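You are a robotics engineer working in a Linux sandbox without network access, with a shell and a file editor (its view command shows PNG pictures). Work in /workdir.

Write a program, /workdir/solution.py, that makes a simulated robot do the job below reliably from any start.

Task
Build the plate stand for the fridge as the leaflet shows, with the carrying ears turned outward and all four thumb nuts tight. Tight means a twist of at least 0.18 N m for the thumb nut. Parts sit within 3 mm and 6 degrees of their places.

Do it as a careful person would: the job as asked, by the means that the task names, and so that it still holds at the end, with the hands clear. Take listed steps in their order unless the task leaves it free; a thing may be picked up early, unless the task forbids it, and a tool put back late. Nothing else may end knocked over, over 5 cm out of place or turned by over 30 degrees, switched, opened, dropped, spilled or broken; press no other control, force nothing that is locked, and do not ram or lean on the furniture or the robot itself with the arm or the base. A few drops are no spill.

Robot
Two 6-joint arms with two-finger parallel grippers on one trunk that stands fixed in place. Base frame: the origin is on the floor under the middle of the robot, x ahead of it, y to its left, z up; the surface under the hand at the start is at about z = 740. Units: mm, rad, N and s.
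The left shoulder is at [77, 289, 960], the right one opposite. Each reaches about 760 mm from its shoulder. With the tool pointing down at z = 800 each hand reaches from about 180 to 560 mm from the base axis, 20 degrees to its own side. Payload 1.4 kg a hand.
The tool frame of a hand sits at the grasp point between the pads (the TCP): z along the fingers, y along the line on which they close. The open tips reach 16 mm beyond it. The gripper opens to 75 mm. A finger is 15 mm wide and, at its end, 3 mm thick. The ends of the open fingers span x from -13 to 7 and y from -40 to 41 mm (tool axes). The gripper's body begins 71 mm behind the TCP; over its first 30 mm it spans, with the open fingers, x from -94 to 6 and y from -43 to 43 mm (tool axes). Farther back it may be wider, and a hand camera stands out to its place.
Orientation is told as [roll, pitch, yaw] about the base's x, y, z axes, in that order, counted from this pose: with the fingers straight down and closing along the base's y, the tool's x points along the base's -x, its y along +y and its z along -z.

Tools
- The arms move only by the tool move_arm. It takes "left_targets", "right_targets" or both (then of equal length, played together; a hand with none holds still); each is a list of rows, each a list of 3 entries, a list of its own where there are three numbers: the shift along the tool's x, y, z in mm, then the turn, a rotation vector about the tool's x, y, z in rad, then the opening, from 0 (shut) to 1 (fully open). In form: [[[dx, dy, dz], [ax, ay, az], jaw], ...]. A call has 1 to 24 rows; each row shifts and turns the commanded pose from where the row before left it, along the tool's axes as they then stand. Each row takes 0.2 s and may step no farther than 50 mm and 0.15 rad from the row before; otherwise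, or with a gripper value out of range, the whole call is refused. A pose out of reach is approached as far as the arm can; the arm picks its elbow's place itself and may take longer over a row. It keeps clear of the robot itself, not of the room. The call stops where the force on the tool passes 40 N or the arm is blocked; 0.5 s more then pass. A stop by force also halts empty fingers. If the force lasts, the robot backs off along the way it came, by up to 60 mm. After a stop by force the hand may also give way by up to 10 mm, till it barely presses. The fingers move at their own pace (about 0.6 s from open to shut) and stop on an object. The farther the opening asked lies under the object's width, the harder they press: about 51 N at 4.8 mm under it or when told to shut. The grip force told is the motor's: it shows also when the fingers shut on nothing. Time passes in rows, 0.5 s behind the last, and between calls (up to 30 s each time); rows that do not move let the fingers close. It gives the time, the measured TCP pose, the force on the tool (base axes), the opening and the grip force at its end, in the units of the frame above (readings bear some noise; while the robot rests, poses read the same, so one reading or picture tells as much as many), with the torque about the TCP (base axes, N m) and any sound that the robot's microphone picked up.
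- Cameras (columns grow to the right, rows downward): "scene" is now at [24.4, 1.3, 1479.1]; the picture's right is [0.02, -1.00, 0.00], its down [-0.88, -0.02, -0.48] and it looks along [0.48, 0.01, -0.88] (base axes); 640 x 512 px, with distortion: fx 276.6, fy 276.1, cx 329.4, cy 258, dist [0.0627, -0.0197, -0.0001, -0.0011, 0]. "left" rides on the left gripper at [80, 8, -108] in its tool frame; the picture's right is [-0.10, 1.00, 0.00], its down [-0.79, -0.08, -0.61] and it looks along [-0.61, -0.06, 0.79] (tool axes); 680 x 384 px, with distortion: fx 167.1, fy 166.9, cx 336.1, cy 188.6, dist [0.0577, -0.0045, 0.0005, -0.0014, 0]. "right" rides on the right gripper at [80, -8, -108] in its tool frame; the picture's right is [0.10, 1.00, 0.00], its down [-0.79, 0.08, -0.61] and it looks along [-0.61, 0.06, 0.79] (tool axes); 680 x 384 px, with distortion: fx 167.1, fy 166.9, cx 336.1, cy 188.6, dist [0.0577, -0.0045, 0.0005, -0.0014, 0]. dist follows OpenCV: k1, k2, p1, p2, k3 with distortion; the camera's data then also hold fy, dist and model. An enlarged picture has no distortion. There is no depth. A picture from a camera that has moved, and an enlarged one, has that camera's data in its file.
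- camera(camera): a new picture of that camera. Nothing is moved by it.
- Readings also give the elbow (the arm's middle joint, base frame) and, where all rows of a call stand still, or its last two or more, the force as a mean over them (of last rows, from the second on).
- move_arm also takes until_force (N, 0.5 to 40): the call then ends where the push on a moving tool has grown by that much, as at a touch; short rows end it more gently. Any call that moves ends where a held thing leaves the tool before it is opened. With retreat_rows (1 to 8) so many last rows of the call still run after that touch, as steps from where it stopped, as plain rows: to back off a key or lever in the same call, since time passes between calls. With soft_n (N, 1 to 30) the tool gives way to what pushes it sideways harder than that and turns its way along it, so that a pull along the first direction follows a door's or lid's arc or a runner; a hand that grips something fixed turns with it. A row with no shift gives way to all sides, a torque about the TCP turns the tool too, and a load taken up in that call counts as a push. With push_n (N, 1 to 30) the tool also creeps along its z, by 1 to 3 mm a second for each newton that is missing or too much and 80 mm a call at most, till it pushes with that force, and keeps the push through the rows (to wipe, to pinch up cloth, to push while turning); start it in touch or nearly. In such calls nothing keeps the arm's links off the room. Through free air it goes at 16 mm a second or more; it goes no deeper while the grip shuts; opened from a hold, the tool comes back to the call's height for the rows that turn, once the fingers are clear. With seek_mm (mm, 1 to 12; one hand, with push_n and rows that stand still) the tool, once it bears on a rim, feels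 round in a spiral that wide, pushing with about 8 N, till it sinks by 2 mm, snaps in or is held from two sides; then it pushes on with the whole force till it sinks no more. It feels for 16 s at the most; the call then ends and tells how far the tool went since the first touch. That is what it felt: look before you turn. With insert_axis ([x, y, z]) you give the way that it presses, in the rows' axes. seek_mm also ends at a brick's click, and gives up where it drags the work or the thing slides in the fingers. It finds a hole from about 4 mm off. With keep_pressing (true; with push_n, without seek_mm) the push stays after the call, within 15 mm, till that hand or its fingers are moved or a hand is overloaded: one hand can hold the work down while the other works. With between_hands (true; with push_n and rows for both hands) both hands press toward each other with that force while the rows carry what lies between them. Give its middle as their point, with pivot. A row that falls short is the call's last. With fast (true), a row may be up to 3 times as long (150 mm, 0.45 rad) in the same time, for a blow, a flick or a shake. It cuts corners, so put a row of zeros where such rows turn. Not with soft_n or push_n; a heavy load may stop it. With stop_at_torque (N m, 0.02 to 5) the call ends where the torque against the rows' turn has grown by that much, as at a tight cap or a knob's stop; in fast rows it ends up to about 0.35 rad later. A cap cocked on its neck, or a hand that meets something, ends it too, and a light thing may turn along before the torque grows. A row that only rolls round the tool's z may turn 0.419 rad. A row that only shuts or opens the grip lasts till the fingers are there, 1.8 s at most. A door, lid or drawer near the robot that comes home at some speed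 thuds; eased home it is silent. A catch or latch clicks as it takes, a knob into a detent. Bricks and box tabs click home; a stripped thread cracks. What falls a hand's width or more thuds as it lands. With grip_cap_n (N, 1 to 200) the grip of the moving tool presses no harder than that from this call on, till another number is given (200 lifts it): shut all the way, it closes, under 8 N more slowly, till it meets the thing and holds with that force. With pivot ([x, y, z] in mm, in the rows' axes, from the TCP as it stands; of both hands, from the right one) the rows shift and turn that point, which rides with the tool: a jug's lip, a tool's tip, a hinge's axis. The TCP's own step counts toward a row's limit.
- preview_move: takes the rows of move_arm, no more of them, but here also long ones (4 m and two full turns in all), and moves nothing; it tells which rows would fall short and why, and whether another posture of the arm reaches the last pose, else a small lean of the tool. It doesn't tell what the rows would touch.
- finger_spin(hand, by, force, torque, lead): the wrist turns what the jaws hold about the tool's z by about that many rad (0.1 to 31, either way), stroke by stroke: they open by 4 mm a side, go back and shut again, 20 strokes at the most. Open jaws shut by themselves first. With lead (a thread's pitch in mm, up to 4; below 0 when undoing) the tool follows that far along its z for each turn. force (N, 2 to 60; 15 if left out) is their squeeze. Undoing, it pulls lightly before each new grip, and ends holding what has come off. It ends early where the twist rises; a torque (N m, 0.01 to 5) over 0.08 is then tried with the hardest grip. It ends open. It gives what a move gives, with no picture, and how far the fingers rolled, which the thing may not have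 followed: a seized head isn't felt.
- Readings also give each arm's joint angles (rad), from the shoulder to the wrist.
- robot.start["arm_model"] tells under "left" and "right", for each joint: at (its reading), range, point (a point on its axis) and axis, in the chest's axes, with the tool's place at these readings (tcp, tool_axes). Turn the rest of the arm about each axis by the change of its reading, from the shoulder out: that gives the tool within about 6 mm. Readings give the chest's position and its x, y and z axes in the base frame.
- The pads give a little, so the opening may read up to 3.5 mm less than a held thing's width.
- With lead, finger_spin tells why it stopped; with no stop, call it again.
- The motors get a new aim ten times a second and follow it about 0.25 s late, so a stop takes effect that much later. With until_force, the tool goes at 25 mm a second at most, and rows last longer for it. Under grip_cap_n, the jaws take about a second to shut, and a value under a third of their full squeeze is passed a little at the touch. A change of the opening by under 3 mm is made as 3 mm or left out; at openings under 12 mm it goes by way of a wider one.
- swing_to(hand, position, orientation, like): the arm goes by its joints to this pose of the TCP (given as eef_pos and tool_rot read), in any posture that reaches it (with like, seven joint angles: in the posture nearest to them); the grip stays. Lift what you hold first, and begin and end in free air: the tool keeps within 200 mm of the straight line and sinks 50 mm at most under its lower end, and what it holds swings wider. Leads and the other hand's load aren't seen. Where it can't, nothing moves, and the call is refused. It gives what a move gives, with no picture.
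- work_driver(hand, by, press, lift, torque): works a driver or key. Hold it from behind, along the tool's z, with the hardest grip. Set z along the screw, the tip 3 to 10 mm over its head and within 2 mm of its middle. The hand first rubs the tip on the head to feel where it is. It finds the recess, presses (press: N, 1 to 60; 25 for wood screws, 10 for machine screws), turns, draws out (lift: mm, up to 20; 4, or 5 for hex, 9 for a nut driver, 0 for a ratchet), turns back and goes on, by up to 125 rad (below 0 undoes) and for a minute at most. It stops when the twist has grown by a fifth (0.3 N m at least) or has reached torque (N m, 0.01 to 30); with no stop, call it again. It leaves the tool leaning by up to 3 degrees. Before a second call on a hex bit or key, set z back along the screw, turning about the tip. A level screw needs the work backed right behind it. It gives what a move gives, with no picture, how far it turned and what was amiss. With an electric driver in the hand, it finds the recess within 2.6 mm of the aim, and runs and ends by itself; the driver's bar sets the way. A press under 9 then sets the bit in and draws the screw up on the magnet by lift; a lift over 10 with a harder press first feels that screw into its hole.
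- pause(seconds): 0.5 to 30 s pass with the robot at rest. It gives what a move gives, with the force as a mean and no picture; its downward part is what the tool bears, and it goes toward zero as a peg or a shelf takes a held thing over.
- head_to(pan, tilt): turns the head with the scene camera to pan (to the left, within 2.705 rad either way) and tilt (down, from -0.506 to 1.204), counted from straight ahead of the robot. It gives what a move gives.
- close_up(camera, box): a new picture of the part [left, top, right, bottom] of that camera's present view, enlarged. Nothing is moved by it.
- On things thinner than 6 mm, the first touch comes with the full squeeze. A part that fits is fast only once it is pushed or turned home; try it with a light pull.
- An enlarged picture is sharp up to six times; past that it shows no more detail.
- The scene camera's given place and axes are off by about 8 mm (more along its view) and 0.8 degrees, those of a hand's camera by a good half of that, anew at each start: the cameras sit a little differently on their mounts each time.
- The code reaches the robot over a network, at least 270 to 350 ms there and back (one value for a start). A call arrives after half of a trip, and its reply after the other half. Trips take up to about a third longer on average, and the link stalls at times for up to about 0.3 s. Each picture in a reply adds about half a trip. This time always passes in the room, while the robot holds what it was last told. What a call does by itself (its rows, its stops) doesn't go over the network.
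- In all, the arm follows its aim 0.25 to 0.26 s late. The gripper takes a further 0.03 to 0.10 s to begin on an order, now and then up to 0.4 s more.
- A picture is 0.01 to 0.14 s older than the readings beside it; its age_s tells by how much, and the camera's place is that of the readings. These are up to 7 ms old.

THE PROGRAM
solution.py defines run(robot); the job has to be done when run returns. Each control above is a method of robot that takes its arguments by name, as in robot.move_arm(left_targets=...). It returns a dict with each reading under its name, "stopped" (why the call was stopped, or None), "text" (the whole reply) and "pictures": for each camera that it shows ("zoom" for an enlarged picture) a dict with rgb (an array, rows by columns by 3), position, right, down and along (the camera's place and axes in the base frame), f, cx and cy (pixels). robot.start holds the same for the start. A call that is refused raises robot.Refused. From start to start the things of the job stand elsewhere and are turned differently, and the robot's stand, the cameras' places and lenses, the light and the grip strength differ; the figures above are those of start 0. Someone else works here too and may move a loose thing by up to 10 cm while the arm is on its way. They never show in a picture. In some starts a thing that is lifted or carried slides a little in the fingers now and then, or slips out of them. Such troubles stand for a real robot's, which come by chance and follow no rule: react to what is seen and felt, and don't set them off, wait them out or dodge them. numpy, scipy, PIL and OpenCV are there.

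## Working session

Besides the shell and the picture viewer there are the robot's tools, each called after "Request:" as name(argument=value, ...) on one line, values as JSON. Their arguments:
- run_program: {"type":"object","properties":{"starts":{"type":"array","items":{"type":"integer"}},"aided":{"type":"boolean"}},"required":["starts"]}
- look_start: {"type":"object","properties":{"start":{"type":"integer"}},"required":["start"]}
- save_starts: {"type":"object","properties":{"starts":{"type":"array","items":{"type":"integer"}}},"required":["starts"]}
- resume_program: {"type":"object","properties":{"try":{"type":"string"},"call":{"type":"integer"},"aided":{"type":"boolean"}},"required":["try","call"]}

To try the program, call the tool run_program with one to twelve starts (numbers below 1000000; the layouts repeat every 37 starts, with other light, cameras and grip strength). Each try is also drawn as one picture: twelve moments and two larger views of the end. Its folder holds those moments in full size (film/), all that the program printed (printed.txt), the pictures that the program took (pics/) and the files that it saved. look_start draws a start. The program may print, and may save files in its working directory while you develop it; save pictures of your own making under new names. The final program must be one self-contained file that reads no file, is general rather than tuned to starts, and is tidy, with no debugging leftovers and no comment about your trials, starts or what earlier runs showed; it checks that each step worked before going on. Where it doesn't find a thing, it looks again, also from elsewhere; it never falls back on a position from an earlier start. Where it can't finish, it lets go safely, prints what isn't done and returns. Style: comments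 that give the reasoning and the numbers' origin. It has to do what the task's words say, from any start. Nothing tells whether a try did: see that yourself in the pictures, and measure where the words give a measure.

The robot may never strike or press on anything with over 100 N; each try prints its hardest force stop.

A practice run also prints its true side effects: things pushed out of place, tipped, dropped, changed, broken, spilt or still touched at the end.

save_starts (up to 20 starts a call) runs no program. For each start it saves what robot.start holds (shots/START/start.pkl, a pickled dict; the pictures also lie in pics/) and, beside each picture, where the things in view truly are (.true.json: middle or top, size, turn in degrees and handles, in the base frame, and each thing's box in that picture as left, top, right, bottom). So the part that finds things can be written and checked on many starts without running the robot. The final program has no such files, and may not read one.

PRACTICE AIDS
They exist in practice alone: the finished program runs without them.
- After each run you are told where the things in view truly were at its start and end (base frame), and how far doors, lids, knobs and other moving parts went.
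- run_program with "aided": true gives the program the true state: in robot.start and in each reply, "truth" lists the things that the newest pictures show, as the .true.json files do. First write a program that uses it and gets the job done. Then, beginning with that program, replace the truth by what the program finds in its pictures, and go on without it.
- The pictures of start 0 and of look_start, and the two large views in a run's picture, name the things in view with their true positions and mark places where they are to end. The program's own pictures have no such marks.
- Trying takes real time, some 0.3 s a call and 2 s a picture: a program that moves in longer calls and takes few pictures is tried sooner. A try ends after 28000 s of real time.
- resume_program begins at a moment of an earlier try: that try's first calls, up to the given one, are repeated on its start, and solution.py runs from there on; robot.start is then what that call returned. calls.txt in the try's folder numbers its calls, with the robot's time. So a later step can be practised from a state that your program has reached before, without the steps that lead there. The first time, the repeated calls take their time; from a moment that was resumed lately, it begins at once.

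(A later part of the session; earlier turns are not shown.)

```bash
cd /workdir; cat p/80_job.py
```

```text
# --------------------------------------------------------------------------------------- job

HOVER = 5.0  # a part is lined up this far over the rod's end
STAND_POINTS = np.array([(1.12 * x, 1.65 * y, 0) for x, y in RODS] + [(x, y, ROD_TOP) for x, y in RODS])


def park_pose(arm):
    """Up and to the side, out of the head camera's view of the table."""
    return shift(330, 400 * arm.sign, 1170) @ turn(2, 0.3 * arm.sign) @ turn(1, -1.1) @ DOWN


class Job:
    def __init__(self, robot):
        self.rig = Rig(robot)
        self.cal, self.arms = self.rig.cal, self.rig.arms
        self.chart = None
        self.parts = []  # the loose ones
        self.seated = []  # (kind, pose in the stand's frame)
        self.ghosts = []  # where a part seemed to be, but wasn't on a closer look

    # ---- what is where

    @property
    def group(self):
        return [(STAND.body, np.eye(4))] + [(kind.body, Y) for kind, Y in self.seated]

    def stand_things(self):
        return [(body, self.cal.stand() @ Y) for body, Y in self.group]

    def loose(self, without=None):
        return [part.thing for part in self.parts if part is not without]

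    def room(self, arm=None, without=None):
        return Room(self.chart, self.stand_things() + self.loose(without), arm and self.rig.other(arm))

    def in_hand(self, arm):
        return [(arm.part.kind.body, arm.pose @ inv(arm.hold))] if arm.part else []

    def take_in_stand(self, name, q, view, fit):
        if not self.cal.saw_stand(name, q, view.camera, fit):
            self.cal.move_stand(fit.X)
            self.cal.saw_stand(name, q, view.camera, fit)

    def survey(self):
        """Parks the arms and finds the stand and the loose parts with the head camera."""
        for arm in self.arms:
            self.park(arm)
        picture = self.rig.overview()
        view = self.rig.scene_view(picture)
        fit = view.fit(self.group, self.cal.stand(), LEVEL, others=self.loose()) if self.chart else None
        if fit is None or fit.good < SURE:
            fit = max(filter(None, (fit, find_stand(view, self.group[1:]))), key=lambda f: f.good)
            if fit.good < LIKELY:
                raise Trouble("the base isn't to be seen")
            self.cal.move_stand(fit.X)
        self.take_in_stand("scene", None, view, fit)
        view = self.rig.scene_view(picture)
        self.chart = Chart(view, self.stand_things() + self.loose())
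        wanted = {kind: count - sum(k is kind for k, _ in self.seated) for kind, count in KIT.items()}
        more = {kind: count + (count > 0) * sum(g.kind is kind for g in self.ghosts) for kind, count in wanted.items()}
        found = search(view, self.chart, self.cal.stand(), self.stand_things(), more)
        # What a hand's camera has seen is known better, and may be hidden from the head.
        close = [part for part in self.parts if part.close]
        found = [part for part in found if not any(part.is_near(other) for other in self.ghosts + close)]
        self.parts = [part for kind, count in wanted.items() for part in [p for p in close + found if p.kind is kind][:count]]
        self.chart = Chart(view, self.stand_things() + self.loose())

    def see_stand(self, arm, view=None):
        """The stand's pose as a hand's camera sees it now."""
        view = view or self.rig.look(arm, put(self.cal.stand(), STAND_POINTS))
        others = self.in_hand(arm) + hand_at(self.rig.other(arm).pose, self.rig.other(arm).opening)
        fit = find_stand_again(view, self.group[1:], self.cal.stand(), others)
        if fit.good < LIKELY:
            raise Trouble("the base isn't where it was")
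        # The parts in it have play, so the last word goes to its board and rods.
        others += [(body, fit.X @ Y) for body, Y in self.group[1:]]
        fit = view.fit(self.group[:1], fit.X, (3, 3, 3, 0.01, 0.01, 0.01), others=others, widths=(3, 2, 2))
        self.take_in_stand(arm.side, arm.read, view, fit)
        moved = self.cal.camera(arm.side, arm.read) @ inv(view.camera)
        fit = view.fit(self.group[:1], fit.X, (1, 1, 1, 0.002, 0.002, 0.002), inv(moved) @ self.cal.stand(), others=others, widths=(2, 2))
        view.move(moved)
        return moved @ fit.X

    def see_part(self, arm, part):
        """Finds a loose part, and those next to it, anew in a hand's camera."""
        reach = part.centre + 30 * np.vstack([np.eye(3), -np.eye(3)])
        view = self.rig.look(arm, np.vstack([put(part.X, part.kind.corners), reach]), 120)
        near = [p for p in self.parts if p is not part and norm(p.centre - part.centre) < 70]
        for p in [*near, part]:
            others = self.stand_things() + self.loose(p)
            X, good = find_again(view, p, others, thorough=p is part)
            if good > (LIKELY if p is part else SURE):
                p.X, p.close = X, p is part
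            elif p is part:
                self.parts.remove(part)
                self.ghosts.append(part)
                raise Trouble(f"the {part.kind.name} isn't where it was")

    def see_hold(self, arm):
        """Measures how a part sits in the fingers."""
        self.check_hold(arm)
        kind, tool = arm.part.kind, arm.pose
        X = tool @ inv(arm.hold)
        view = self.rig.look(arm, put(X, kind.corners), 110)
        # The pads leave it free to slide along them, and to swivel about the closing line.
        sigma, fits_ = (4, 0.7, 3, 0.015, 0.1, 0.015), []
        for x, z, pitch in [(0, 0, 0), *itertools.product((-5, 5), (-3, 4), (-0.15, 0.15))]:
            start = tool @ twist((x, 0, z, 0, pitch, 0)) @ inv(arm.hold)
            fits_.append(view.fit([(kind.body, np.eye(4))], start, sigma, X, tool, widths=(12, 9, 6, 4, 3, 2, 2)))
            if fits_[-1].good > SURE:
                break
        best = max(fits_, key=lambda fit: fit.good)
        arm.hold = inv(best.X) @ tool

    def check_hold(self, arm):
        # The pads give, so a held thing may read up to 3.5 mm thin.
        if not -4.5 < arm.opening - arm.grip.width < 3:
            name, arm.part = arm.part.kind.name, None
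            raise Trouble(f"the {name} isn't in the hand as it should be")

    # ---- moves

    def go(self, arm, T, opening=None):
        """Takes a hand to T by a free way, once the other one is out of the way."""
        other = self.rig.other(arm)
        if other.jaw > 0:
            self.park(other)
        self.travel(arm, T, opening)

    def travel(self, arm, T, opening=None):
        self.rig.get_in_step(arm)
        if opening is not None:
            arm.jaw = min(opening, FULL)
        goal = arm.solve(T)
        postures = None if np.isnan(goal).any() else self.room(arm).route(arm, goal)
        if postures is None:
            raise Trouble(f"the {arm.side} hand has no free way")
        self.rig.follow({arm: arm.sweep(postures)}, learn=0.5)

    def park(self, arm):
        if norm((arm.pose - park_pose(arm))[:3, 3]) > 40:
            self.travel(arm, park_pose(arm))

    def straight(self, arm, T, step=15.0, learn=0.0):
        self.rig.follow({arm: arm.line(T, step)}, learn)

    def begin(self):
        for arm in self.arms:
            self.rig.get_in_step(arm)
            # The hands start over the rods. Tipping them outward as they rise keeps them in reach.
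            T = turn(1, -0.4) @ arm.pose
            T[:3, 3] = arm.pose[:3, 3] + (30, 0, 50)
            self.rig.follow({arm: arm.sweep([arm.solve(T), arm.solve(park_pose(arm))])}, learn=0.5)
        self.rig.call("head_to", pan=0.0, tilt=1.03)

    def calibrate(self, arm):
        """Shows a hand's camera the stand from four postures that differ as much as they can."""
        q, T = viewpoints(self.room(), arm, put(self.cal.stand(), (0, 0, 80)), 340)
        lens, chosen, pictures = self.rig.lenses[arm.side], [], []
        novelty = -norm(q - np.median(q, axis=0), axis=1)
        while len(chosen) < 4:
            chosen.append(novelty.argmax())
            novelty = norm((q[:, None] - q[chosen]) * [2, 2, 2, 1, 1, 0.5], axis=2).min(1)
        for k in sorted(chosen, key=lambda k: q[k, 5]):
            self.go(arm, T[k], FULL)
            pictures.append(self.rig.snap(arm, lens["f"] * np.array([-1, -1, 1, 0.13]) + [lens["cx"], lens["cy"]] * 2))
            self.see_stand(arm, self.rig.hand_view(arm, pictures[-1]))
        self.cal.saw_fingertips(arm.side, pictures, arm.opening)

    # ---- the base

    def bring_stand_near(self):
        """Carries the base to where every nut can be reached from straight above."""
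        while farthest_rod(self.cal.stand()) > NUT_REACH + 5:
            here = self.cal.stand()
            for goal, blockers in itertools.islice(stand_goals(self.chart, self.parts, here), 30):
                plan = carry_plan(self.chart, [p.thing for p in self.parts if p not in blockers], self.group, self.arms, here, goal)
                if plan:
                    break
            else:
                raise Trouble("there is no way to bring the base into reach")
            if blockers:
                self.set_aside(blockers[0], [(STAND.body, X) for X in carried(here, goal, 0, (0.5, 1))])
            else:
                self.carry_stand(goal, *plan)
                self.survey()

    def carry_stand(self, goal, lift, holds):
        for arm, (hold, before, _) in holds.items():
            self.go(arm, self.cal.stand() @ before, 22)
            stand = self.see_stand(arm)
            self.straight(arm, stand @ hold, learn=0.5)
            self.rig.settle(arm, stand @ hold, 1.0)
            self.rig.set_jaws({arm: 0})
            if not 5 < arm.opening < 11:
                raise Trouble("a hand has missed its rod")
        here = self.cal.stand()
        rows = max(norm((goal - here)[:3, 3]), 130 * angle_between(here, goal)) / 9
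        up = eased(lift / 8)
        way = np.array([*(shift(z=s * lift) @ here for s in up), *carried(here, goal, lift, eased(rows)),
                        *(shift(z=(1 - s) * lift) @ goal for s in up)])
        self.cal.move_stand(goal, 15)
        self.rig.follow({arm: arm.solve(way @ hold) for arm, (hold, _, _) in holds.items()})
        self.rig.set_jaws({arm: 22 for arm in holds})
        for arm, (_, _, after) in holds.items():
            self.straight(arm, goal @ after)
            self.travel(arm, park_pose(arm))

    # ---- parts

    def choose(self, kind, places):
        """The loose part of a kind that is easiest to bring to one of the places, the arm for it, and the way on."""
        options = []
        for part in self.parts:
            if part.kind is kind:
                room = self.room(without=part)
                options.append((part, room, {arm: takes(room, arm, part, kind.grips).cost for arm in self.arms}))
        options = [o for o in options if np.isfinite(list(o[2].values())).any()]
        options.sort(key=lambda o: np.min(list(o[2].values())) + 3 * (1 - o[0].good))
        best = np.inf, None
        for part, room, take in options:
            onward = Onward(room, self.arms, kind, self.cal.stand(), places)
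            if min((take[arm] + onward.cost[arm]).min() for arm in self.arms) > Onward.EASY:
                onward.allow_stops(self.shelves(kind))
            for arm in self.arms:
                if (take[arm] + onward.cost[arm]).min() < best[0]:
                    best = (take[arm] + onward.cost[arm]).min(), (part, arm, onward)
            if best[0] < Onward.EASY + Onward.STOP:
                break
        return best[1]

    def shelves(self, kind):
        """Places on the stand where a part can be put down for the other hand: for nuts, the upper bars."""
        bars = [Y for k, Y in self.seated if k is BAR and Y[2, 3] > LOWER_BARS + 10]
        return [Part(kind, self.cal.stand() @ Y @ shift(z=11)) for Y in bars if kind is NUT]

    def pick(self, arm, part, onward):
        """Takes a part by the grip that costs least, with `onward` counted in for each."""
        grips, was = part.kind.grips, None
        for _ in range(3):
            take = takes(self.room(without=part), arm, part, grips, near=was)
            g = (take.cost + onward).argmin()
            if np.isinf(take.cost[g] + onward[g]):
                raise Trouble(f"the {part.kind.name} can't be taken as it lies")
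            plan, opening = take[g], grips[g].width + 14
            if was is not None and apart(plan["before"], arm.pose) < 30:
                break
            self.go(arm, plan["before"], opening)
            self.see_part(arm, part)
            was = plan["tool"]
        else:
            raise Trouble(f"the {part.kind.name} looks different from each side")
        arm.jaw = opening
        part.failed.append(plan["tool"])
        part.close = False
        near = plan["tool"].copy()
        near[:3, 3] += 0.45 * (plan["before"] - near)[:3, 3]
        self.straight(arm, near, learn=0.5)
        self.rig.settle(arm, near, 1.5, 2)
        self.straight(arm, plan["tool"], 10)
        self.rig.settle(arm, plan["tool"], 1.5, 1)
        self.rig.set_jaws({arm: 0})
        self.parts.remove(part)
        hold = untwist(inv(grips[g].pose) @ inv(plan["part"]) @ arm.pose) * [1, 0, 1, 0, 1, 0]
        arm.part, arm.grip, arm.hold = part, grips[g], grips[g].held @ twist(hold)
        self.check_hold(arm)
        self.straight(arm, shift(z=LIFT) @ plan["tool"], 10)
        self.see_hold(arm)

    def let_go(self, arm, before):
        part, opening = arm.part, arm.grip.width + 9
        self.rig.set_jaws({arm: opening})
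        arm.part = None
        self.straight(arm, before, 12)
        return part

    def put_down(self, arm, stops):
        """Sets the held part on the stop that costs least, of some (spot, cost from there)."""
        room, grip, best = self.room(), arm.grip.as_held(arm.hold), (np.inf, None)
        for spot, rest in stops:
            down = takes(room, arm, spot, [grip], letting_go=True)
            if down.cost[0] + rest < best[0]:
                best = down.cost[0] + rest, down[0]
        plan = best[1]
        if plan is None:
            raise Trouble(f"there is no place to put the {arm.part.kind.name} down")
        self.go(arm, shift(z=LIFT) @ plan["tool"])
        self.see_hold(arm)
        T = plan["part"] @ arm.hold
        self.straight(arm, shift(z=6) @ T, 10, learn=0.5)
        self.rig.settle(arm, shift(z=6) @ T, 1.0, 2)
        # A millimetre too deep, so that it surely stands; the arm gives.
        self.straight(arm, shift(z=-1) @ T, 4)
        part = self.let_go(arm, plan["before"] @ inv(plan["tool"]) @ T)
        self.parts.append(Part(part.kind, plan["part"]))

    def set_aside(self, part, keep_free):
        """Puts a part that is in the way somewhere else."""
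        room = self.room(without=part)
        places = spots(Room(self.chart, self.stand_things() + self.loose() + keep_free), part.kind, 10)
        options = []
        for arm in self.arms:
            onward = np.min([takes(room, arm, place, part.kind.grips, True).cost for place in places], axis=0)
            options.append(((takes(room, arm, part, part.kind.grips).cost + onward).min(), arm, onward))
        _, arm, onward = min(options, key=lambda o: o[0])
        self.pick(arm, part, onward)
        self.put_down(arm, [(place, 0.0) for place in places])

    def advance(self, kind, places):
        """Brings one part to one of the open places, or a stop nearer to it."""
        self.bring_stand_near()
        chosen = self.choose(kind, places)
        if chosen is None:
            raise Trouble(f"no {kind.name} can be taken")
        part, arm, onward = chosen
        self.pick(arm, part, onward.cost[arm])
        room, grip = self.room(), arm.grip.as_held(arm.hold)
        ways = [fits(room, arm, kind, self.cal.stand(), place, [grip]) for place in places]
        k = np.argmin([way.cost[0] for way in ways])
        if ways[k].cost[0] < 3 * Onward.EASY:
            self.seat(arm, ways[k][0])
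        else:
            onward.allow_stops(self.shelves(kind))
            self.put_down(arm, onward.stops)

    def line_up(self, arm, Y, within):
        """Brings the held part to pose Y in the stand's frame by the hand's camera. Gives the stand's pose."""
        kind = arm.part.kind
        for _ in range(5):
            stand = self.see_stand(arm)
            miss = put(arm.pose @ inv(arm.hold), kind.holes) - put(stand @ Y, kind.holes)
            if norm(miss * [1, 1, 0.4], axis=1).max() < within:
                break
            self.rig.settle(arm, stand @ Y @ arm.hold, 0.6 * within)
        return stand

    def seat(self, arm, plan):
        """Lines the held part up over its rods, lowers it and lets go."""
        kind, planned = arm.part.kind, self.cal.stand()
        Y = inv(planned) @ plan["part"]
        entry = (BOSS_TOP if kind is RING else ROD_TOP) - Y[2, 3]
        clear = plan["clear"]
        self.go(arm, shift(z=clear) @ plan["part"] @ arm.hold)
        self.see_hold(arm)
        stand = self.see_stand(arm)
        if norm(put(stand, STAND_POINTS) - put(planned, STAND_POINTS), axis=1).max() > 12:
            raise Trouble("the base has been moved")

        def over(height):
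            return stand @ shift(z=height) @ Y @ arm.hold

        for _ in range(4):
            self.straight(arm, over(entry + HOVER), 12, learn=0.5)
            self.rig.settle(arm, over(entry + HOVER), 0.3)
            stand = self.line_up(arm, shift(z=entry + HOVER) @ Y, 0.5)
            depth = max(entry - 12, 0) if kind is not NUT else entry - 4
            self.straight(arm, over(depth), 4)
            self.cal.move_stand(self.cal.stand(), 2)
            self.check_hold(arm)
            if kind is NUT or (arm.pose - over(depth))[2, 3] < 3.5:
                break
            self.straight(arm, over(entry + HOVER + 5), 8)
            self.see_hold(arm)
        else:
            self.straight(arm, over(clear))
            raise Trouble(f"the {kind.name} doesn't go on")
        if kind is NUT:
            self.screw(arm)
            before = shift(z=40) @ arm.pose
        else:
            self.straight(arm, over(plan["drop"]), 10)
            before = plan["before"] @ inv(plan["tool"]) @ over(plan["drop"])
        self.let_go(arm, before)
        self.seated.append((kind, Y))
        self.see_stand(arm)

    def screw(self, arm):
        for _ in range(5):
            reply = self.rig.call("finger_spin", hand=arm.side, by=31.0, force=15.0, torque=0.3, lead=1.25)
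            arm.aim, arm.in_step, arm.jaw = arm.read, False, arm.opening
            if "twist" in reply["text"]:
                break

    def build(self):
        self.begin()
        self.survey()
        for arm in self.arms:
            self.calibrate(arm)
        self.assemble()

    def open_places(self, kind, places):
        """Those of a step's places that are still empty."""
        return [place for place in places
                if not any(k is kind and norm(kind.centre(Y) - kind.centre(place)) < 5 for k, Y in self.seated)]

    def assemble(self):
        for kind, places in STEPS:
            if self.open_places(kind, places) and kind in (RING, BAR, NUT):
                self.survey()
            while self.open_places(kind, places):
                self.advance(kind, self.open_places(kind, places))
        self.survey()


def run(robot):
    Job(robot).build()
```

```bash
cd /workdir; cat p/70_planning.py
```

```text
# ---------------------------------------------------------------------------------- planning

MARGIN = 16.0  # kept from everything on long moves: the arm trails by up to 1 cm, and things are known to 5 mm
SLACK = 0.03  # kept from the joints' ends, so that the commands can lead (rad)
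BACK = 65.0  # a hand looks at a part from this far before it takes it
LIFT = 25.0  # a part goes straight up this far, off its peg or rails, before it is carried
HAND_BOX = np.array([(-94, -70, -150), (104, 70, TIP)])
HAND_BALLS = np.array([(-5, 0, -5, 25), (-25, 0, -45, 42), (-44, 0, -90, 62), (35, 0, -118, 25), (88, 0, -118, 32)])


def apart(A, B):
    """How far the hand's ends are moved from one tool pose to another."""
    return norm(put(A, HAND_BOX) - put(B, HAND_BOX), axis=-1).max(-1)


def hand_points(opening, dense=False):
    """The hand's corners in the tool's frame, the fingers' first; if dense, points between them too."""
    groups = [put(Y, s.corners) for s in FINGER for Y in (shift(y=opening / 2), MIRROR @ shift(y=opening / 2))]
    groups += [s.corners for s in PALM]
    if dense:
        groups = [(a + b) / 2 for g in groups for a, b in itertools.combinations_with_replacement(g, 2)]
    return np.vstack(groups)


def hand_gap(points, opening):
    """How far points in the tool's frame are from the hand, at least."""
    beside = np.column_stack([points[:, 0], abs(points[:, 1]) - opening / 2, points[:, 2]])
    return np.min([(p @ s.planes[:, :3].T + s.planes[:, 3]).max(1)
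                   for p, solids in ((beside, FINGER), (points, PALM)) for s in solids], axis=0)


def arm_balls(frames):
    """Balls (n, 8, 4) that cover forearm and wrist, sized from pictures of the arm."""
    elbow, pitch, wrist, tool = (frame[..., :3, 3] for frame in frames)
    centres = [elbow + s * (pitch - elbow) for s in (0, 0.25, 0.5, 0.75, 1)]
    centres += [(pitch + wrist) / 2, wrist, put(frames[2], [(-10, 0, 60)])[..., 0, :]]
    radii = np.broadcast_to([45, 45, 45, 45, 45, 45, 55, 42], tool.shape[:-1] + (8,))
    return np.concatenate([np.stack(centres, -2), radii[..., None]], -1)


def put_balls(T, rows):
    return np.concatenate([put(T, rows[:, :3]), np.broadcast_to(rows[:, 3:], (*T.shape[:-2], len(rows), 1))], -1)


def arms_gap(arms, postures):
    """How far the two arms keep from each other, in postures whose arrays broadcast."""
    a, b = (np.concatenate([arm_balls(frames), put_balls(frames[3], HAND_BALLS)], -2)
            for frames in (arm.frames(q) for arm, q in zip(arms, postures)))
    a, b = a[..., :, None, :], b[..., None, :, :]
    return (norm(a[..., :3] - b[..., :3], axis=-1) - a[..., 3] - b[..., 3]).min((-1, -2))


def row_of_balls(a, b):
    return np.insert(np.linspace(a, b, int(norm(np.subtract(a, b)) / 12)), 3, 4, axis=1)


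class Room:
    """All that an arm has to keep clear of: the furniture, some things, and perhaps the other arm."""

    def __init__(self, chart, things, other=None):
        self.chart = chart
        small = [balls(*thing) for thing in things] + [row_of_balls((153, -420, 889), (153, 420, 889))]
        if chart.leaflet is not None:
            small += [row_of_balls((x, y, TABLE), (x + LEAN * CARD, y, TABLE + CARD)) for x, y in chart.leaflet]
        self.large = np.empty((0, 4))
        if other is not None:
            small.append(np.insert(put(other.pose, hand_points(other.opening, True)), 3, 4, axis=1))
            self.large = arm_balls(other.frames(other.q))
        self.small = np.vstack(small)
        self.tree = cKDTree(self.small[:, :3])

    def furniture_gap(self, points):
        """How far points are from the robot's plate, the leaflet and what stands beside the table."""
        x, y, z = np.moveaxis(points, -1, 0)
        low, high = self.chart.sides
        gap = np.maximum(PLATE.lo - points, points - PLATE.hi).max(-1)
        # Beyond the table's sides there may be a wall, or someone else's things.
        gap = np.minimum(gap, np.minimum(y - low, high - y) + 15)
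        if self.chart.leaflet is not None:
            (x0, y0), (x1, y1) = self.chart.leaflet
            before = x0 + (x1 - x0) * (y - y0) / (y1 - y0) + LEAN * (z - TABLE) - x
            gap = np.minimum(gap, np.max([before, y0 - y, y - y1, z - TABLE - CARD], axis=0))
        if len(self.large):
            gap = np.minimum(gap, (norm(points[..., None, :] - self.large[:, :3], axis=-1) - self.large[:, 3]).min(-1))
        return gap

    def ball_gap(self, rows, floor=True):
        """How far balls (n, k, 4) keep from everything, for each n."""
        centres, radii = rows[..., :3], rows[..., 3]
        distance, nearest = self.tree.query(centres, k=3)
        gap = np.minimum((distance - self.small[nearest, 3]).min(-1), self.furniture_gap(centres))
        if floor:
            gap = np.minimum(gap, centres[..., 2] - self.chart.height(centres))
        return (gap - radii).min(-1)

    def clearance(self, arm, q, opening, load=None, dig=0.0):
        """How far the arm in postures q (n, 6) keeps from everything, up to 30 mm; -99 out of reach.

        The fingertips may come `dig` mm nearer to the floor than that.
        """
        out = np.full(len(q), -99.0)
        valid = arm.slack(q) > SLACK
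        if not valid.any():
            return out
        frames = arm.frames(q[valid])
        T, body, corners = frames[3], arm_balls(frames), hand_points(opening)
        points = put(T, corners)
        floor = points[..., 2] - self.chart.height(points) + dig * (corners[:, 2] > -11)
        gap = np.minimum(np.minimum(floor, self.furniture_gap(points)).min(1), self.ball_gap(body[:, 2:])).clip(None, 30)
        # With the wrist bent and rolled far, the camera comes to the hand's own forearm.
        camera = put(T, PALM[3].corners.mean(0, keepdims=True))
        gap[norm(camera - body[:, 3:5, :3], axis=2).min(1) < 72] = -99
        near = self.small[cKDTree(T[:, :3, 3]).query(self.small[:, :3])[0] < 210]
        local = put(inv(T), near[:, :3])
        n, m = np.nonzero(((local > HAND_BOX[0] - 35) & (local < HAND_BOX[1] + 35)).all(2) & (gap > -5)[:, None])
        np.minimum.at(gap, n, hand_gap(local[n, m], opening) - near[m, 3])
        if load is not None:
            gap = np.minimum(gap, self.ball_gap(put_balls(T, load)))
        out[valid] = gap
        return out

    def route(self, arm, goal):
        """Postures that lead to the goal posture, by the shortest free way through some raised stops."""
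        opening, load = max(arm.opening, arm.jaw), arm.load
        ends = np.array([arm.q, goal])
        poses = arm.frames(ends)[3]
        nodes = list(ends)
        for T in poses:
            outward = np.r_[unit(T[:2, 3] - (60, 300 * arm.sign)), 0]
            for up, inward, pitch in itertools.product((30, 65, 105, 150, 200, 260), (0, 60, 140, -60), (0, 0.5)):
                via = twist(np.r_[0, 0, 0, pitch * np.cross(outward, UP)]) @ T
                via[:3, 3] = T[:3, 3] + up * UP - inward * outward
                nodes.append(arm.solve(via))
            nodes += [arm.solve(T @ shift(z=-back)) for back in (30, 70)]
        nodes = np.array(nodes + [np.r_[end[0], 0, 1.2, 0.5, np.pi / 2, roll] for end in ends for roll in (0, *ends[:, 5])])
        gaps = self.clearance(arm, ends, opening, load)

        def free(q, margin, widening):
            # Next to its ends a way may be as tight as they are.
            gone = apart(arm.frames(np.nan_to_num(q))[3][:, None], poses)
            needed = np.minimum(margin, (gaps.clip(-20) - 2.5 + widening * gone).min(1))
            return self.clearance(arm, q, opening, load) >= needed

        for room_to_spare in ((MARGIN, 0.2), (MARGIN, 0.06), (0.6 * MARGIN, 0)):
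            stops = np.vstack([ends, nodes[2:][free(nodes[2:], *room_to_spare)]])
            cost = norm((stops[:, None] - stops) * [1, 1, 1, 0.6, 0.5, 0.3], axis=2) + 0.25
            checked = set()
            for _ in range(150):
                distance, before = dijkstra(cost, indices=1, return_predecessors=True)
                if np.isinf(distance[0]):
                    break
                way = [0]
                while way[-1] != 1:
                    way.append(before[way[-1]])
                # The legs at the ends are the likeliest to be blocked.
                for i, j in sorted(set(zip(way, way[1:])) - checked, key=min):
                    leg = np.linspace(stops[i], stops[j], 3 + int(abs(stops[i] - stops[j]).max() / 0.025))[1:-1]
                    if not free(leg, *room_to_spare).all():
                        cost[i, j] = cost[j, i] = np.inf
                        break
                    checked.add((i, j))
                else:
                    return stops[way[1:]]
        return None

    def access(self, arm, T, width, spare=7.0):
        """What it costs to bring the hand, open by `spare` mm a side, to each of the tool poses T,
        and the poses from which to do it: straight back along the fingers, or straight up."""
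        cost, before = np.full(len(T), np.inf), T.copy()
        q, opening = arm.solve(T), width + 2 * spare
        gap = self.clearance(arm, q, opening, dig=9)
        index = np.flatnonzero(gap > 0)
        gap = np.minimum(gap[index], self.clearance(arm, q[index], width + spare / 2, dig=9) + 2)
        for extra, direction in ((0, -T[index, :3, 2]), (0.3, UP)):
            way = np.repeat(T[None, index], 4, 0)
            way[..., :3, 3] += np.array([0.15, 0.35, 0.65, 1])[:, None, None] * BACK * direction
            postures = arm.solve(way)
            gaps = self.clearance(arm, postures.reshape(-1, 6), opening, dig=9).reshape(4, -1)
            least = np.minimum(gap, np.minimum(gaps[:3].min(0), gaps[3] - 5))
            reach = np.minimum(arm.slack(postures[3]), arm.slack(q[index]))
            total = np.where(least > 0, extra + (np.maximum(8 - least, 0) / 3) ** 2 + 1.5 * ramp(reach, 0.25, 0) ** 2, np.inf)
            better = total < cost[index]
            cost[index[better]], before[index[better]] = total[better], way[3, better]
        return cost, before


class Choice:
    """For one arm and each grip of a kind: the least cost, and the tool's poses that go with it."""

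    def __init__(self, cost, **poses):
        """The arguments have a first axis of alternatives; the best of them is kept."""
        best, grips = cost.argmin(0), np.arange(cost.shape[1])
        self.cost = cost[best, grips]
        self.poses = {name: value[best, grips] for name, value in poses.items()}

    def __getitem__(self, g):
        return {name: value[g] for name, value in self.poses.items()}


def takes(room, arm, part, grips, letting_go=False, near=None):
    """How an arm can take a resting part by each of the grips, or let go of one that it has put there.

    Tool poses like `near` are preferred.
    """
    X = np.repeat((part.X @ part.kind.same)[:, None], len(grips), 1)
    T = X @ np.array([grip.held if letting_go else grip.pose for grip in grips])
    cost, before = np.full(T.shape[:2], np.inf), T.copy()
    lifted = arm.slack(arm.solve(shift(z=LIFT) @ T)) > SLACK
    for width in {grip.width for grip in grips}:
        which = lifted & (T[..., 2, 2] < 0.1) & [grip.width == width for grip in grips]
        cost[which], before[which] = room.access(arm, T[which], width)
    # Rails and pegs on the mats show as clutter; a fingertip shouldn't land on any.
    for g, grip in enumerate(grips):
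        tips = put(T[:, g], [(x, y * (grip.width / 2 + d), TIP) for x in (-6, 6) for y in (1, -1) for d in (2, 9)])
        cost[:, g] += 3 * (room.chart.read(room.chart.clutter, tips) & (tips[..., 2] < TABLE + 2 * MAT)).mean(1)
        cost[:, g] += grip.cost * (not letting_go)
    for failed in part.failed:
        cost += 4 * ramp(apart(T, failed), 60, 10)
    if near is not None:
        cost += 1.5 * ramp(apart(T, near), 10, 40)
    return Choice(cost, part=X, tool=T, before=before)


def fits(room, arm, kind, stand, place, grips):
    """How an arm can bring a part to its place in the stand. `room` has the stand in it.

    Besides the poses it tells how high over its place the part is clear of all, and from what
    height it has to slide down the rod by itself because the hand can go no lower.
    """
    upright = kind.same[kind.same[:, 2, 2] > 0]
    X = np.repeat((stand @ place @ upright)[:, None], len(grips), 1)
    T = X @ np.array([grip.held for grip in grips])
    cost, before, (clear, drop) = np.full(T.shape[:2], np.inf), T.copy(), np.zeros((2, *T.shape[:2]))
    top = ROD_TOP - place[2, 3]
    lifts = np.r_[np.arange(0, top, 12), top + 10, top + MARGIN + 6]
    for g, grip in enumerate(grips):
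        twin = next(k for k, other in enumerate(grips) if other.width == grip.width and (other.held == grip.held).all())
        if twin < g:
            for table in (cost, T, before, clear, drop):
                table[:, g] = table[:, twin]
        if twin < g or not grip.final:
            continue
        q = arm.solve(np.array([shift(z=lift) for lift in lifts])[:, None] @ T[:, g])
        reach = arm.slack(q)
        turns = np.flatnonzero(reach[len(lifts) // 2 if kind is RING else -2] > SLACK)
        if kind is NUT:  # the wrist has to roll a quarter turn on from there
            rolled = [arm.slack(arm.solve(T[turns, g] @ turn(2, roll))) for roll in (0.5, 1.0, 1.6)]
            turns = turns[np.min(rolled, axis=0) > SLACK]
        if not len(turns):
            continue
        gaps = room.clearance(arm, q[:, turns].reshape(-1, 6), grip.width + 8).reshape(len(lifts), -1)
        for k, s in enumerate(turns):
            free = np.flatnonzero(gaps[:, k] > -99)
            high = free[-1] if len(free) else 0
            blocked = np.flatnonzero(gaps[:high + 1, k] < (0.5 if kind in (RING, NUT, EAR) else 3))
            low = blocked[-1] + 1 if len(blocked) else 0
            # Only a sleeve may slide, once it is well on its rod, and less far than would make it thud.
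            if low == 0 or (kind in (SHORT, LONG) and low <= high and lifts[low] <= min(top - 25, 75)):
                clear[s, g], drop[s, g] = lifts[high], lifts[low]
                cost[s, g] = (lifts[low] / 40) ** 2 + 2 * ramp(reach[low:high + 1, s].min(), 0.25, 0) ** 2 \
                    + (max(8 - gaps[low + 1:high + 1, k].min(initial=8), 0) / 3) ** 2
        possible = np.flatnonzero(np.isfinite(cost[:, g]))
        T[possible, g, 2, 3] += drop[possible, g]
        leave, before[possible, g] = room.access(arm, T[possible, g], grip.width, spare=4)
        cost[possible, g] += 0.3 * leave
    return Choice(cost, part=X, tool=T, before=before, clear=clear, drop=drop)


def on_level_ground(chart, points):
    """For rows of points: 0 if all lie on the bare table, MAT if all on a clear piece of mat, else NaN."""
    table = morph(chart.table & (1 - chart.mats), cv2.MORPH_ERODE, 5, 5)
    mat = morph(chart.mats & (1 - chart.clutter), cv2.MORPH_ERODE, 7, 7)
    return np.where(chart.read(table, points).all(-1), 0, np.where(chart.read(mat, points).all(-1), MAT, np.nan))


def spots(room, kind, count):
    """Roomy, level places where a part can be put down the right way up, well spread over the table."""
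    yaws = around(1) if kind.round else around(12)[:12 // len(kind.same)]
    X = np.array([shift(x, y, TABLE) @ turn(2, yaw) for x in range(220, 560, 20) for y in range(-480, 500, 20) for yaw in yaws])
    core = balls(kind.body, np.eye(4))
    X[:, 2, 3] += on_level_ground(room.chart, put(X, np.vstack([core[:, :3], kind.corners[::3]])))
    X = X[np.isfinite(X[:, 2, 3])]
    gap = room.ball_gap(put_balls(X, core), floor=False)
    X, gap = X[gap > 20], gap[gap > 20]
    # Near the middle both arms reach it.
    appeal, out = np.minimum(gap, 70) - 0.15 * norm(X[:, :2, 3] - (380, 0), axis=1), []
    while len(out) < count and (appeal > -np.inf).any():
        out.append(Part(kind, X[appeal.argmax()]))
        away = norm(put(X, kind.holes) - put(out[-1].X, kind.holes), axis=-1).max(-1)
        appeal = np.where(away < 50, -np.inf, appeal - 30 * ramp(away, 200, 50))
    return out


class Onward:
    """What it costs to bring a part from a hand to any of its open places, for each arm and grip."""

    STOP = 3.0  # for putting it down and taking it anew
    EASY = 4.0  # a way that costs less than this is taken without looking further

    def __init__(self, room, arms, kind, stand, places):
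        self.room, self.arms, self.kind, self.stops = room, arms, kind, None
        self.cost = {arm: np.min([fits(room, arm, kind, stand, place, kind.grips).cost for place in places], axis=0) for arm in arms}

    def allow_stops(self, more):
        """Lets it be put down on the way, twice at most; `stops` gets the places with the cost from there."""
        if self.stops is None:
            places = more + spots(self.room, self.kind, 10)
            down, up = ([{arm: takes(self.room, arm, place, self.kind.grips, letting_go).cost for arm in self.arms}
                         for place in places] for letting_go in (True, False))
            for _ in range(2):
                rest = [self.STOP + min((take[arm] + self.cost[arm]).min() for arm in self.arms) for take in up]
                self.cost = {arm: np.min([cost, *(d[arm] + r for d, r in zip(down, rest))], axis=0) for arm, cost in self.cost.items()}
            self.stops = [(place, r) for place, r in zip(places, rest) if np.isfinite(r)]


def viewpoints(room, arm, target, distance):
    """Free postures from which a hand's camera has the target 17 degrees off the fingers' way,
    which is clear of them, and the tool's poses in these."""
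    eye = arm.rig.cal.mounts[arm.side][:3, 3] + distance * np.array([-np.sin(0.3), 0, np.cos(0.3)])
    T = shift(*target) @ np.array([turn(2, yaw) @ turn(1, -pitch) @ turn(2, roll) @ DOWN @ shift(*-eye)
                                   for yaw in around(18) for pitch in (0, 0.3, 0.6, 0.9) for roll in (0, 0.8, -0.8)])
    q = arm.solve(T)
    free = (arm.slack(q) > 0.15) & (room.clearance(arm, q, FULL) > MARGIN + 10)
    return q[free], T[free]


def farthest_rod(X):
    """How far the rod that is hardest to reach is from the nearer shoulder's axis, for stands at X."""
    rods = put(X, [(*rod, 0) for rod in RODS])
    return np.hypot(rods[..., 0] - 60, 300 - abs(rods[..., 1])).max(-1)


# With the fingers straight down, as a nut needs them, a hand gets this far at the rods' tops.
NUT_REACH = 405.0


def stand_goals(chart, parts, here):
    """Better places for the stand, on the bare table: the best first, each with the parts in its way."""
    X = np.array([shift(x, y, TABLE) @ turn(2, yaw_of(here) + yaw) for x in range(280, 440, 10)
                  for y in range(-140, 150, 10) for yaw in np.radians(np.arange(-100, 101, 10))])
    rim = np.array([(x, y, 0) for x in np.linspace(-135, 135, 10) for y in np.linspace(-75, 75, 6)])
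    X = X[(on_level_ground(chart, put(X, rim)) == 0) & (farthest_rod(X) < farthest_rod(here) - 15)]
    gaps = np.full((len(X), len(parts) + 1), 99.0)
    for k, part in enumerate(parts):
        core = balls(*part.thing)
        gaps[:, k] = (norm(np.maximum(abs(put(inv(X), core[:, :3])[..., :2]) - (135, 75), 0), axis=-1) - core[:, 3]).min(1)
    far, near = farthest_rod(X), put(X, [(*rod, 0) for rod in RODS])[..., 0].min(1)
    cost = (np.maximum(far - 360, 0) / 40) ** 2 + 10 * (far > NUT_REACH) + (np.maximum(260 - near, 0) / 20) ** 2 \
        + (ramp(gaps, 60, 8) ** 2 + 4 * (gaps < 8)).sum(1)
    while np.isfinite(cost).any():
        best = cost.argmin()
        yield X[best], [part for part, gap in zip(parts, gaps[best]) if gap < 8]
        cost[norm(put(X, rim[[0, -1]]) - put(X[best], rim[[0, -1]]), axis=-1).max(-1) < 35] = np.inf


def carried(here, goal, lift, shares):
    """The stand's poses, lifted, on the way to the goal."""
    yaw = yaw_of(inv(here) @ goal)
    return np.array([shift(*(s * (goal - here)[:3, 3] + lift * UP)) @ here @ turn(2, s * yaw) for s in shares])


def carry_plan(chart, loose, group, arms, here, goal):
    """How both hands, on two rods that lie diagonally, carry the stand `group` to the goal: the lift,
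    and for each arm its tool's poses in the stand's frame (holding, before, after). None if they can't."""
    room, core = Room(chart, loose), np.vstack([balls(body, Y) for body, Y in group])
    # Low over the table, else over the flat parts, else over the standing sleeves.
    lift = next((h for h in (18, 45, 100) if room.ball_gap(put_balls(carried(here, goal, h, np.linspace(0, 1, 19)), core)).min() > 12), None)
    if lift is None:
        return None
    way = np.array([here, *carried(here, goal, lift, np.linspace(0, 1, 7)), goal])
    rooms = [Room(chart, loose + [(body, X @ Y) for body, Y in group]) for X in (here, goal)]
    filled = max(put(Y, body[0].corners)[:, 2].max() for body, Y in group)
    grips = [(turn(2, yaw) @ Grip((0, 0, z), 8, pitch).pose, (pitch / 60) ** 2 + z / 100) for yaw in around(24)
             for z in (ROD_TOP - 45, ROD_TOP - 9) if z > filled + 6 for pitch in (0, 20, 35, 50, 65)]

    def best_holds(arm, rod):
        G, cost = shift(*rod) @ np.array([G for G, _ in grips]), np.array([c for _, c in grips])
        q = arm.solve(way[:, None] @ G)
        reach = arm.slack(q).min(0)
        cost = cost + 3 * ramp(reach, 0.3, 0) ** 2
        keep = [k for k in cost.argsort() if reach[k] > 0.08][:40]
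        G, cost, q = G[keep], cost[keep], q[:, keep]
        cost[room.clearance(arm, q.reshape(-1, 6), 8).reshape(q.shape[:2]).min(0) < MARGIN] = np.inf
        (start, before), (end, after) = (r.access(arm, X @ G, 8) for r, X in zip(rooms, (here, goal)))
        cost += 0.3 * (start + end)
        keep = np.isfinite(cost)
        poses = np.stack([G, inv(here) @ before, inv(goal) @ after], 1)
        return cost[keep], np.concatenate([q, arm.solve(np.array([before, after]))])[:, keep], poses[keep]

    best = np.inf, None
    for rod, opposite in zip(RODS, RODS[::-1]):
        (cost_a, qa, poses_a), (cost_b, qb, poses_b) = best_holds(arms[0], rod), best_holds(arms[1], opposite)
        if len(cost_a) and len(cost_b):
            # All along the way, and while either hand comes or goes with the other one holding on.
            last = len(way) - 1
            pairs = [(k, k) for k in range(len(way))] + [(0, -2), (-2, 0), (last, -1), (-1, last)]
            gap = np.min([arms_gap(arms, (qa[i, :, None], qb[j, None])) for i, j in pairs], axis=0)
            cost = np.where(gap > 25, cost_a[:, None] + cost_b + 2 * ramp(gap, 70, 25), np.inf)
            i, j = np.unravel_index(cost.argmin(), cost.shape)
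            if cost[i, j] < best[0]:
                best = cost[i, j], (lift, dict(zip(arms, (poses_a[i], poses_b[j]))))
    return best[1]
```

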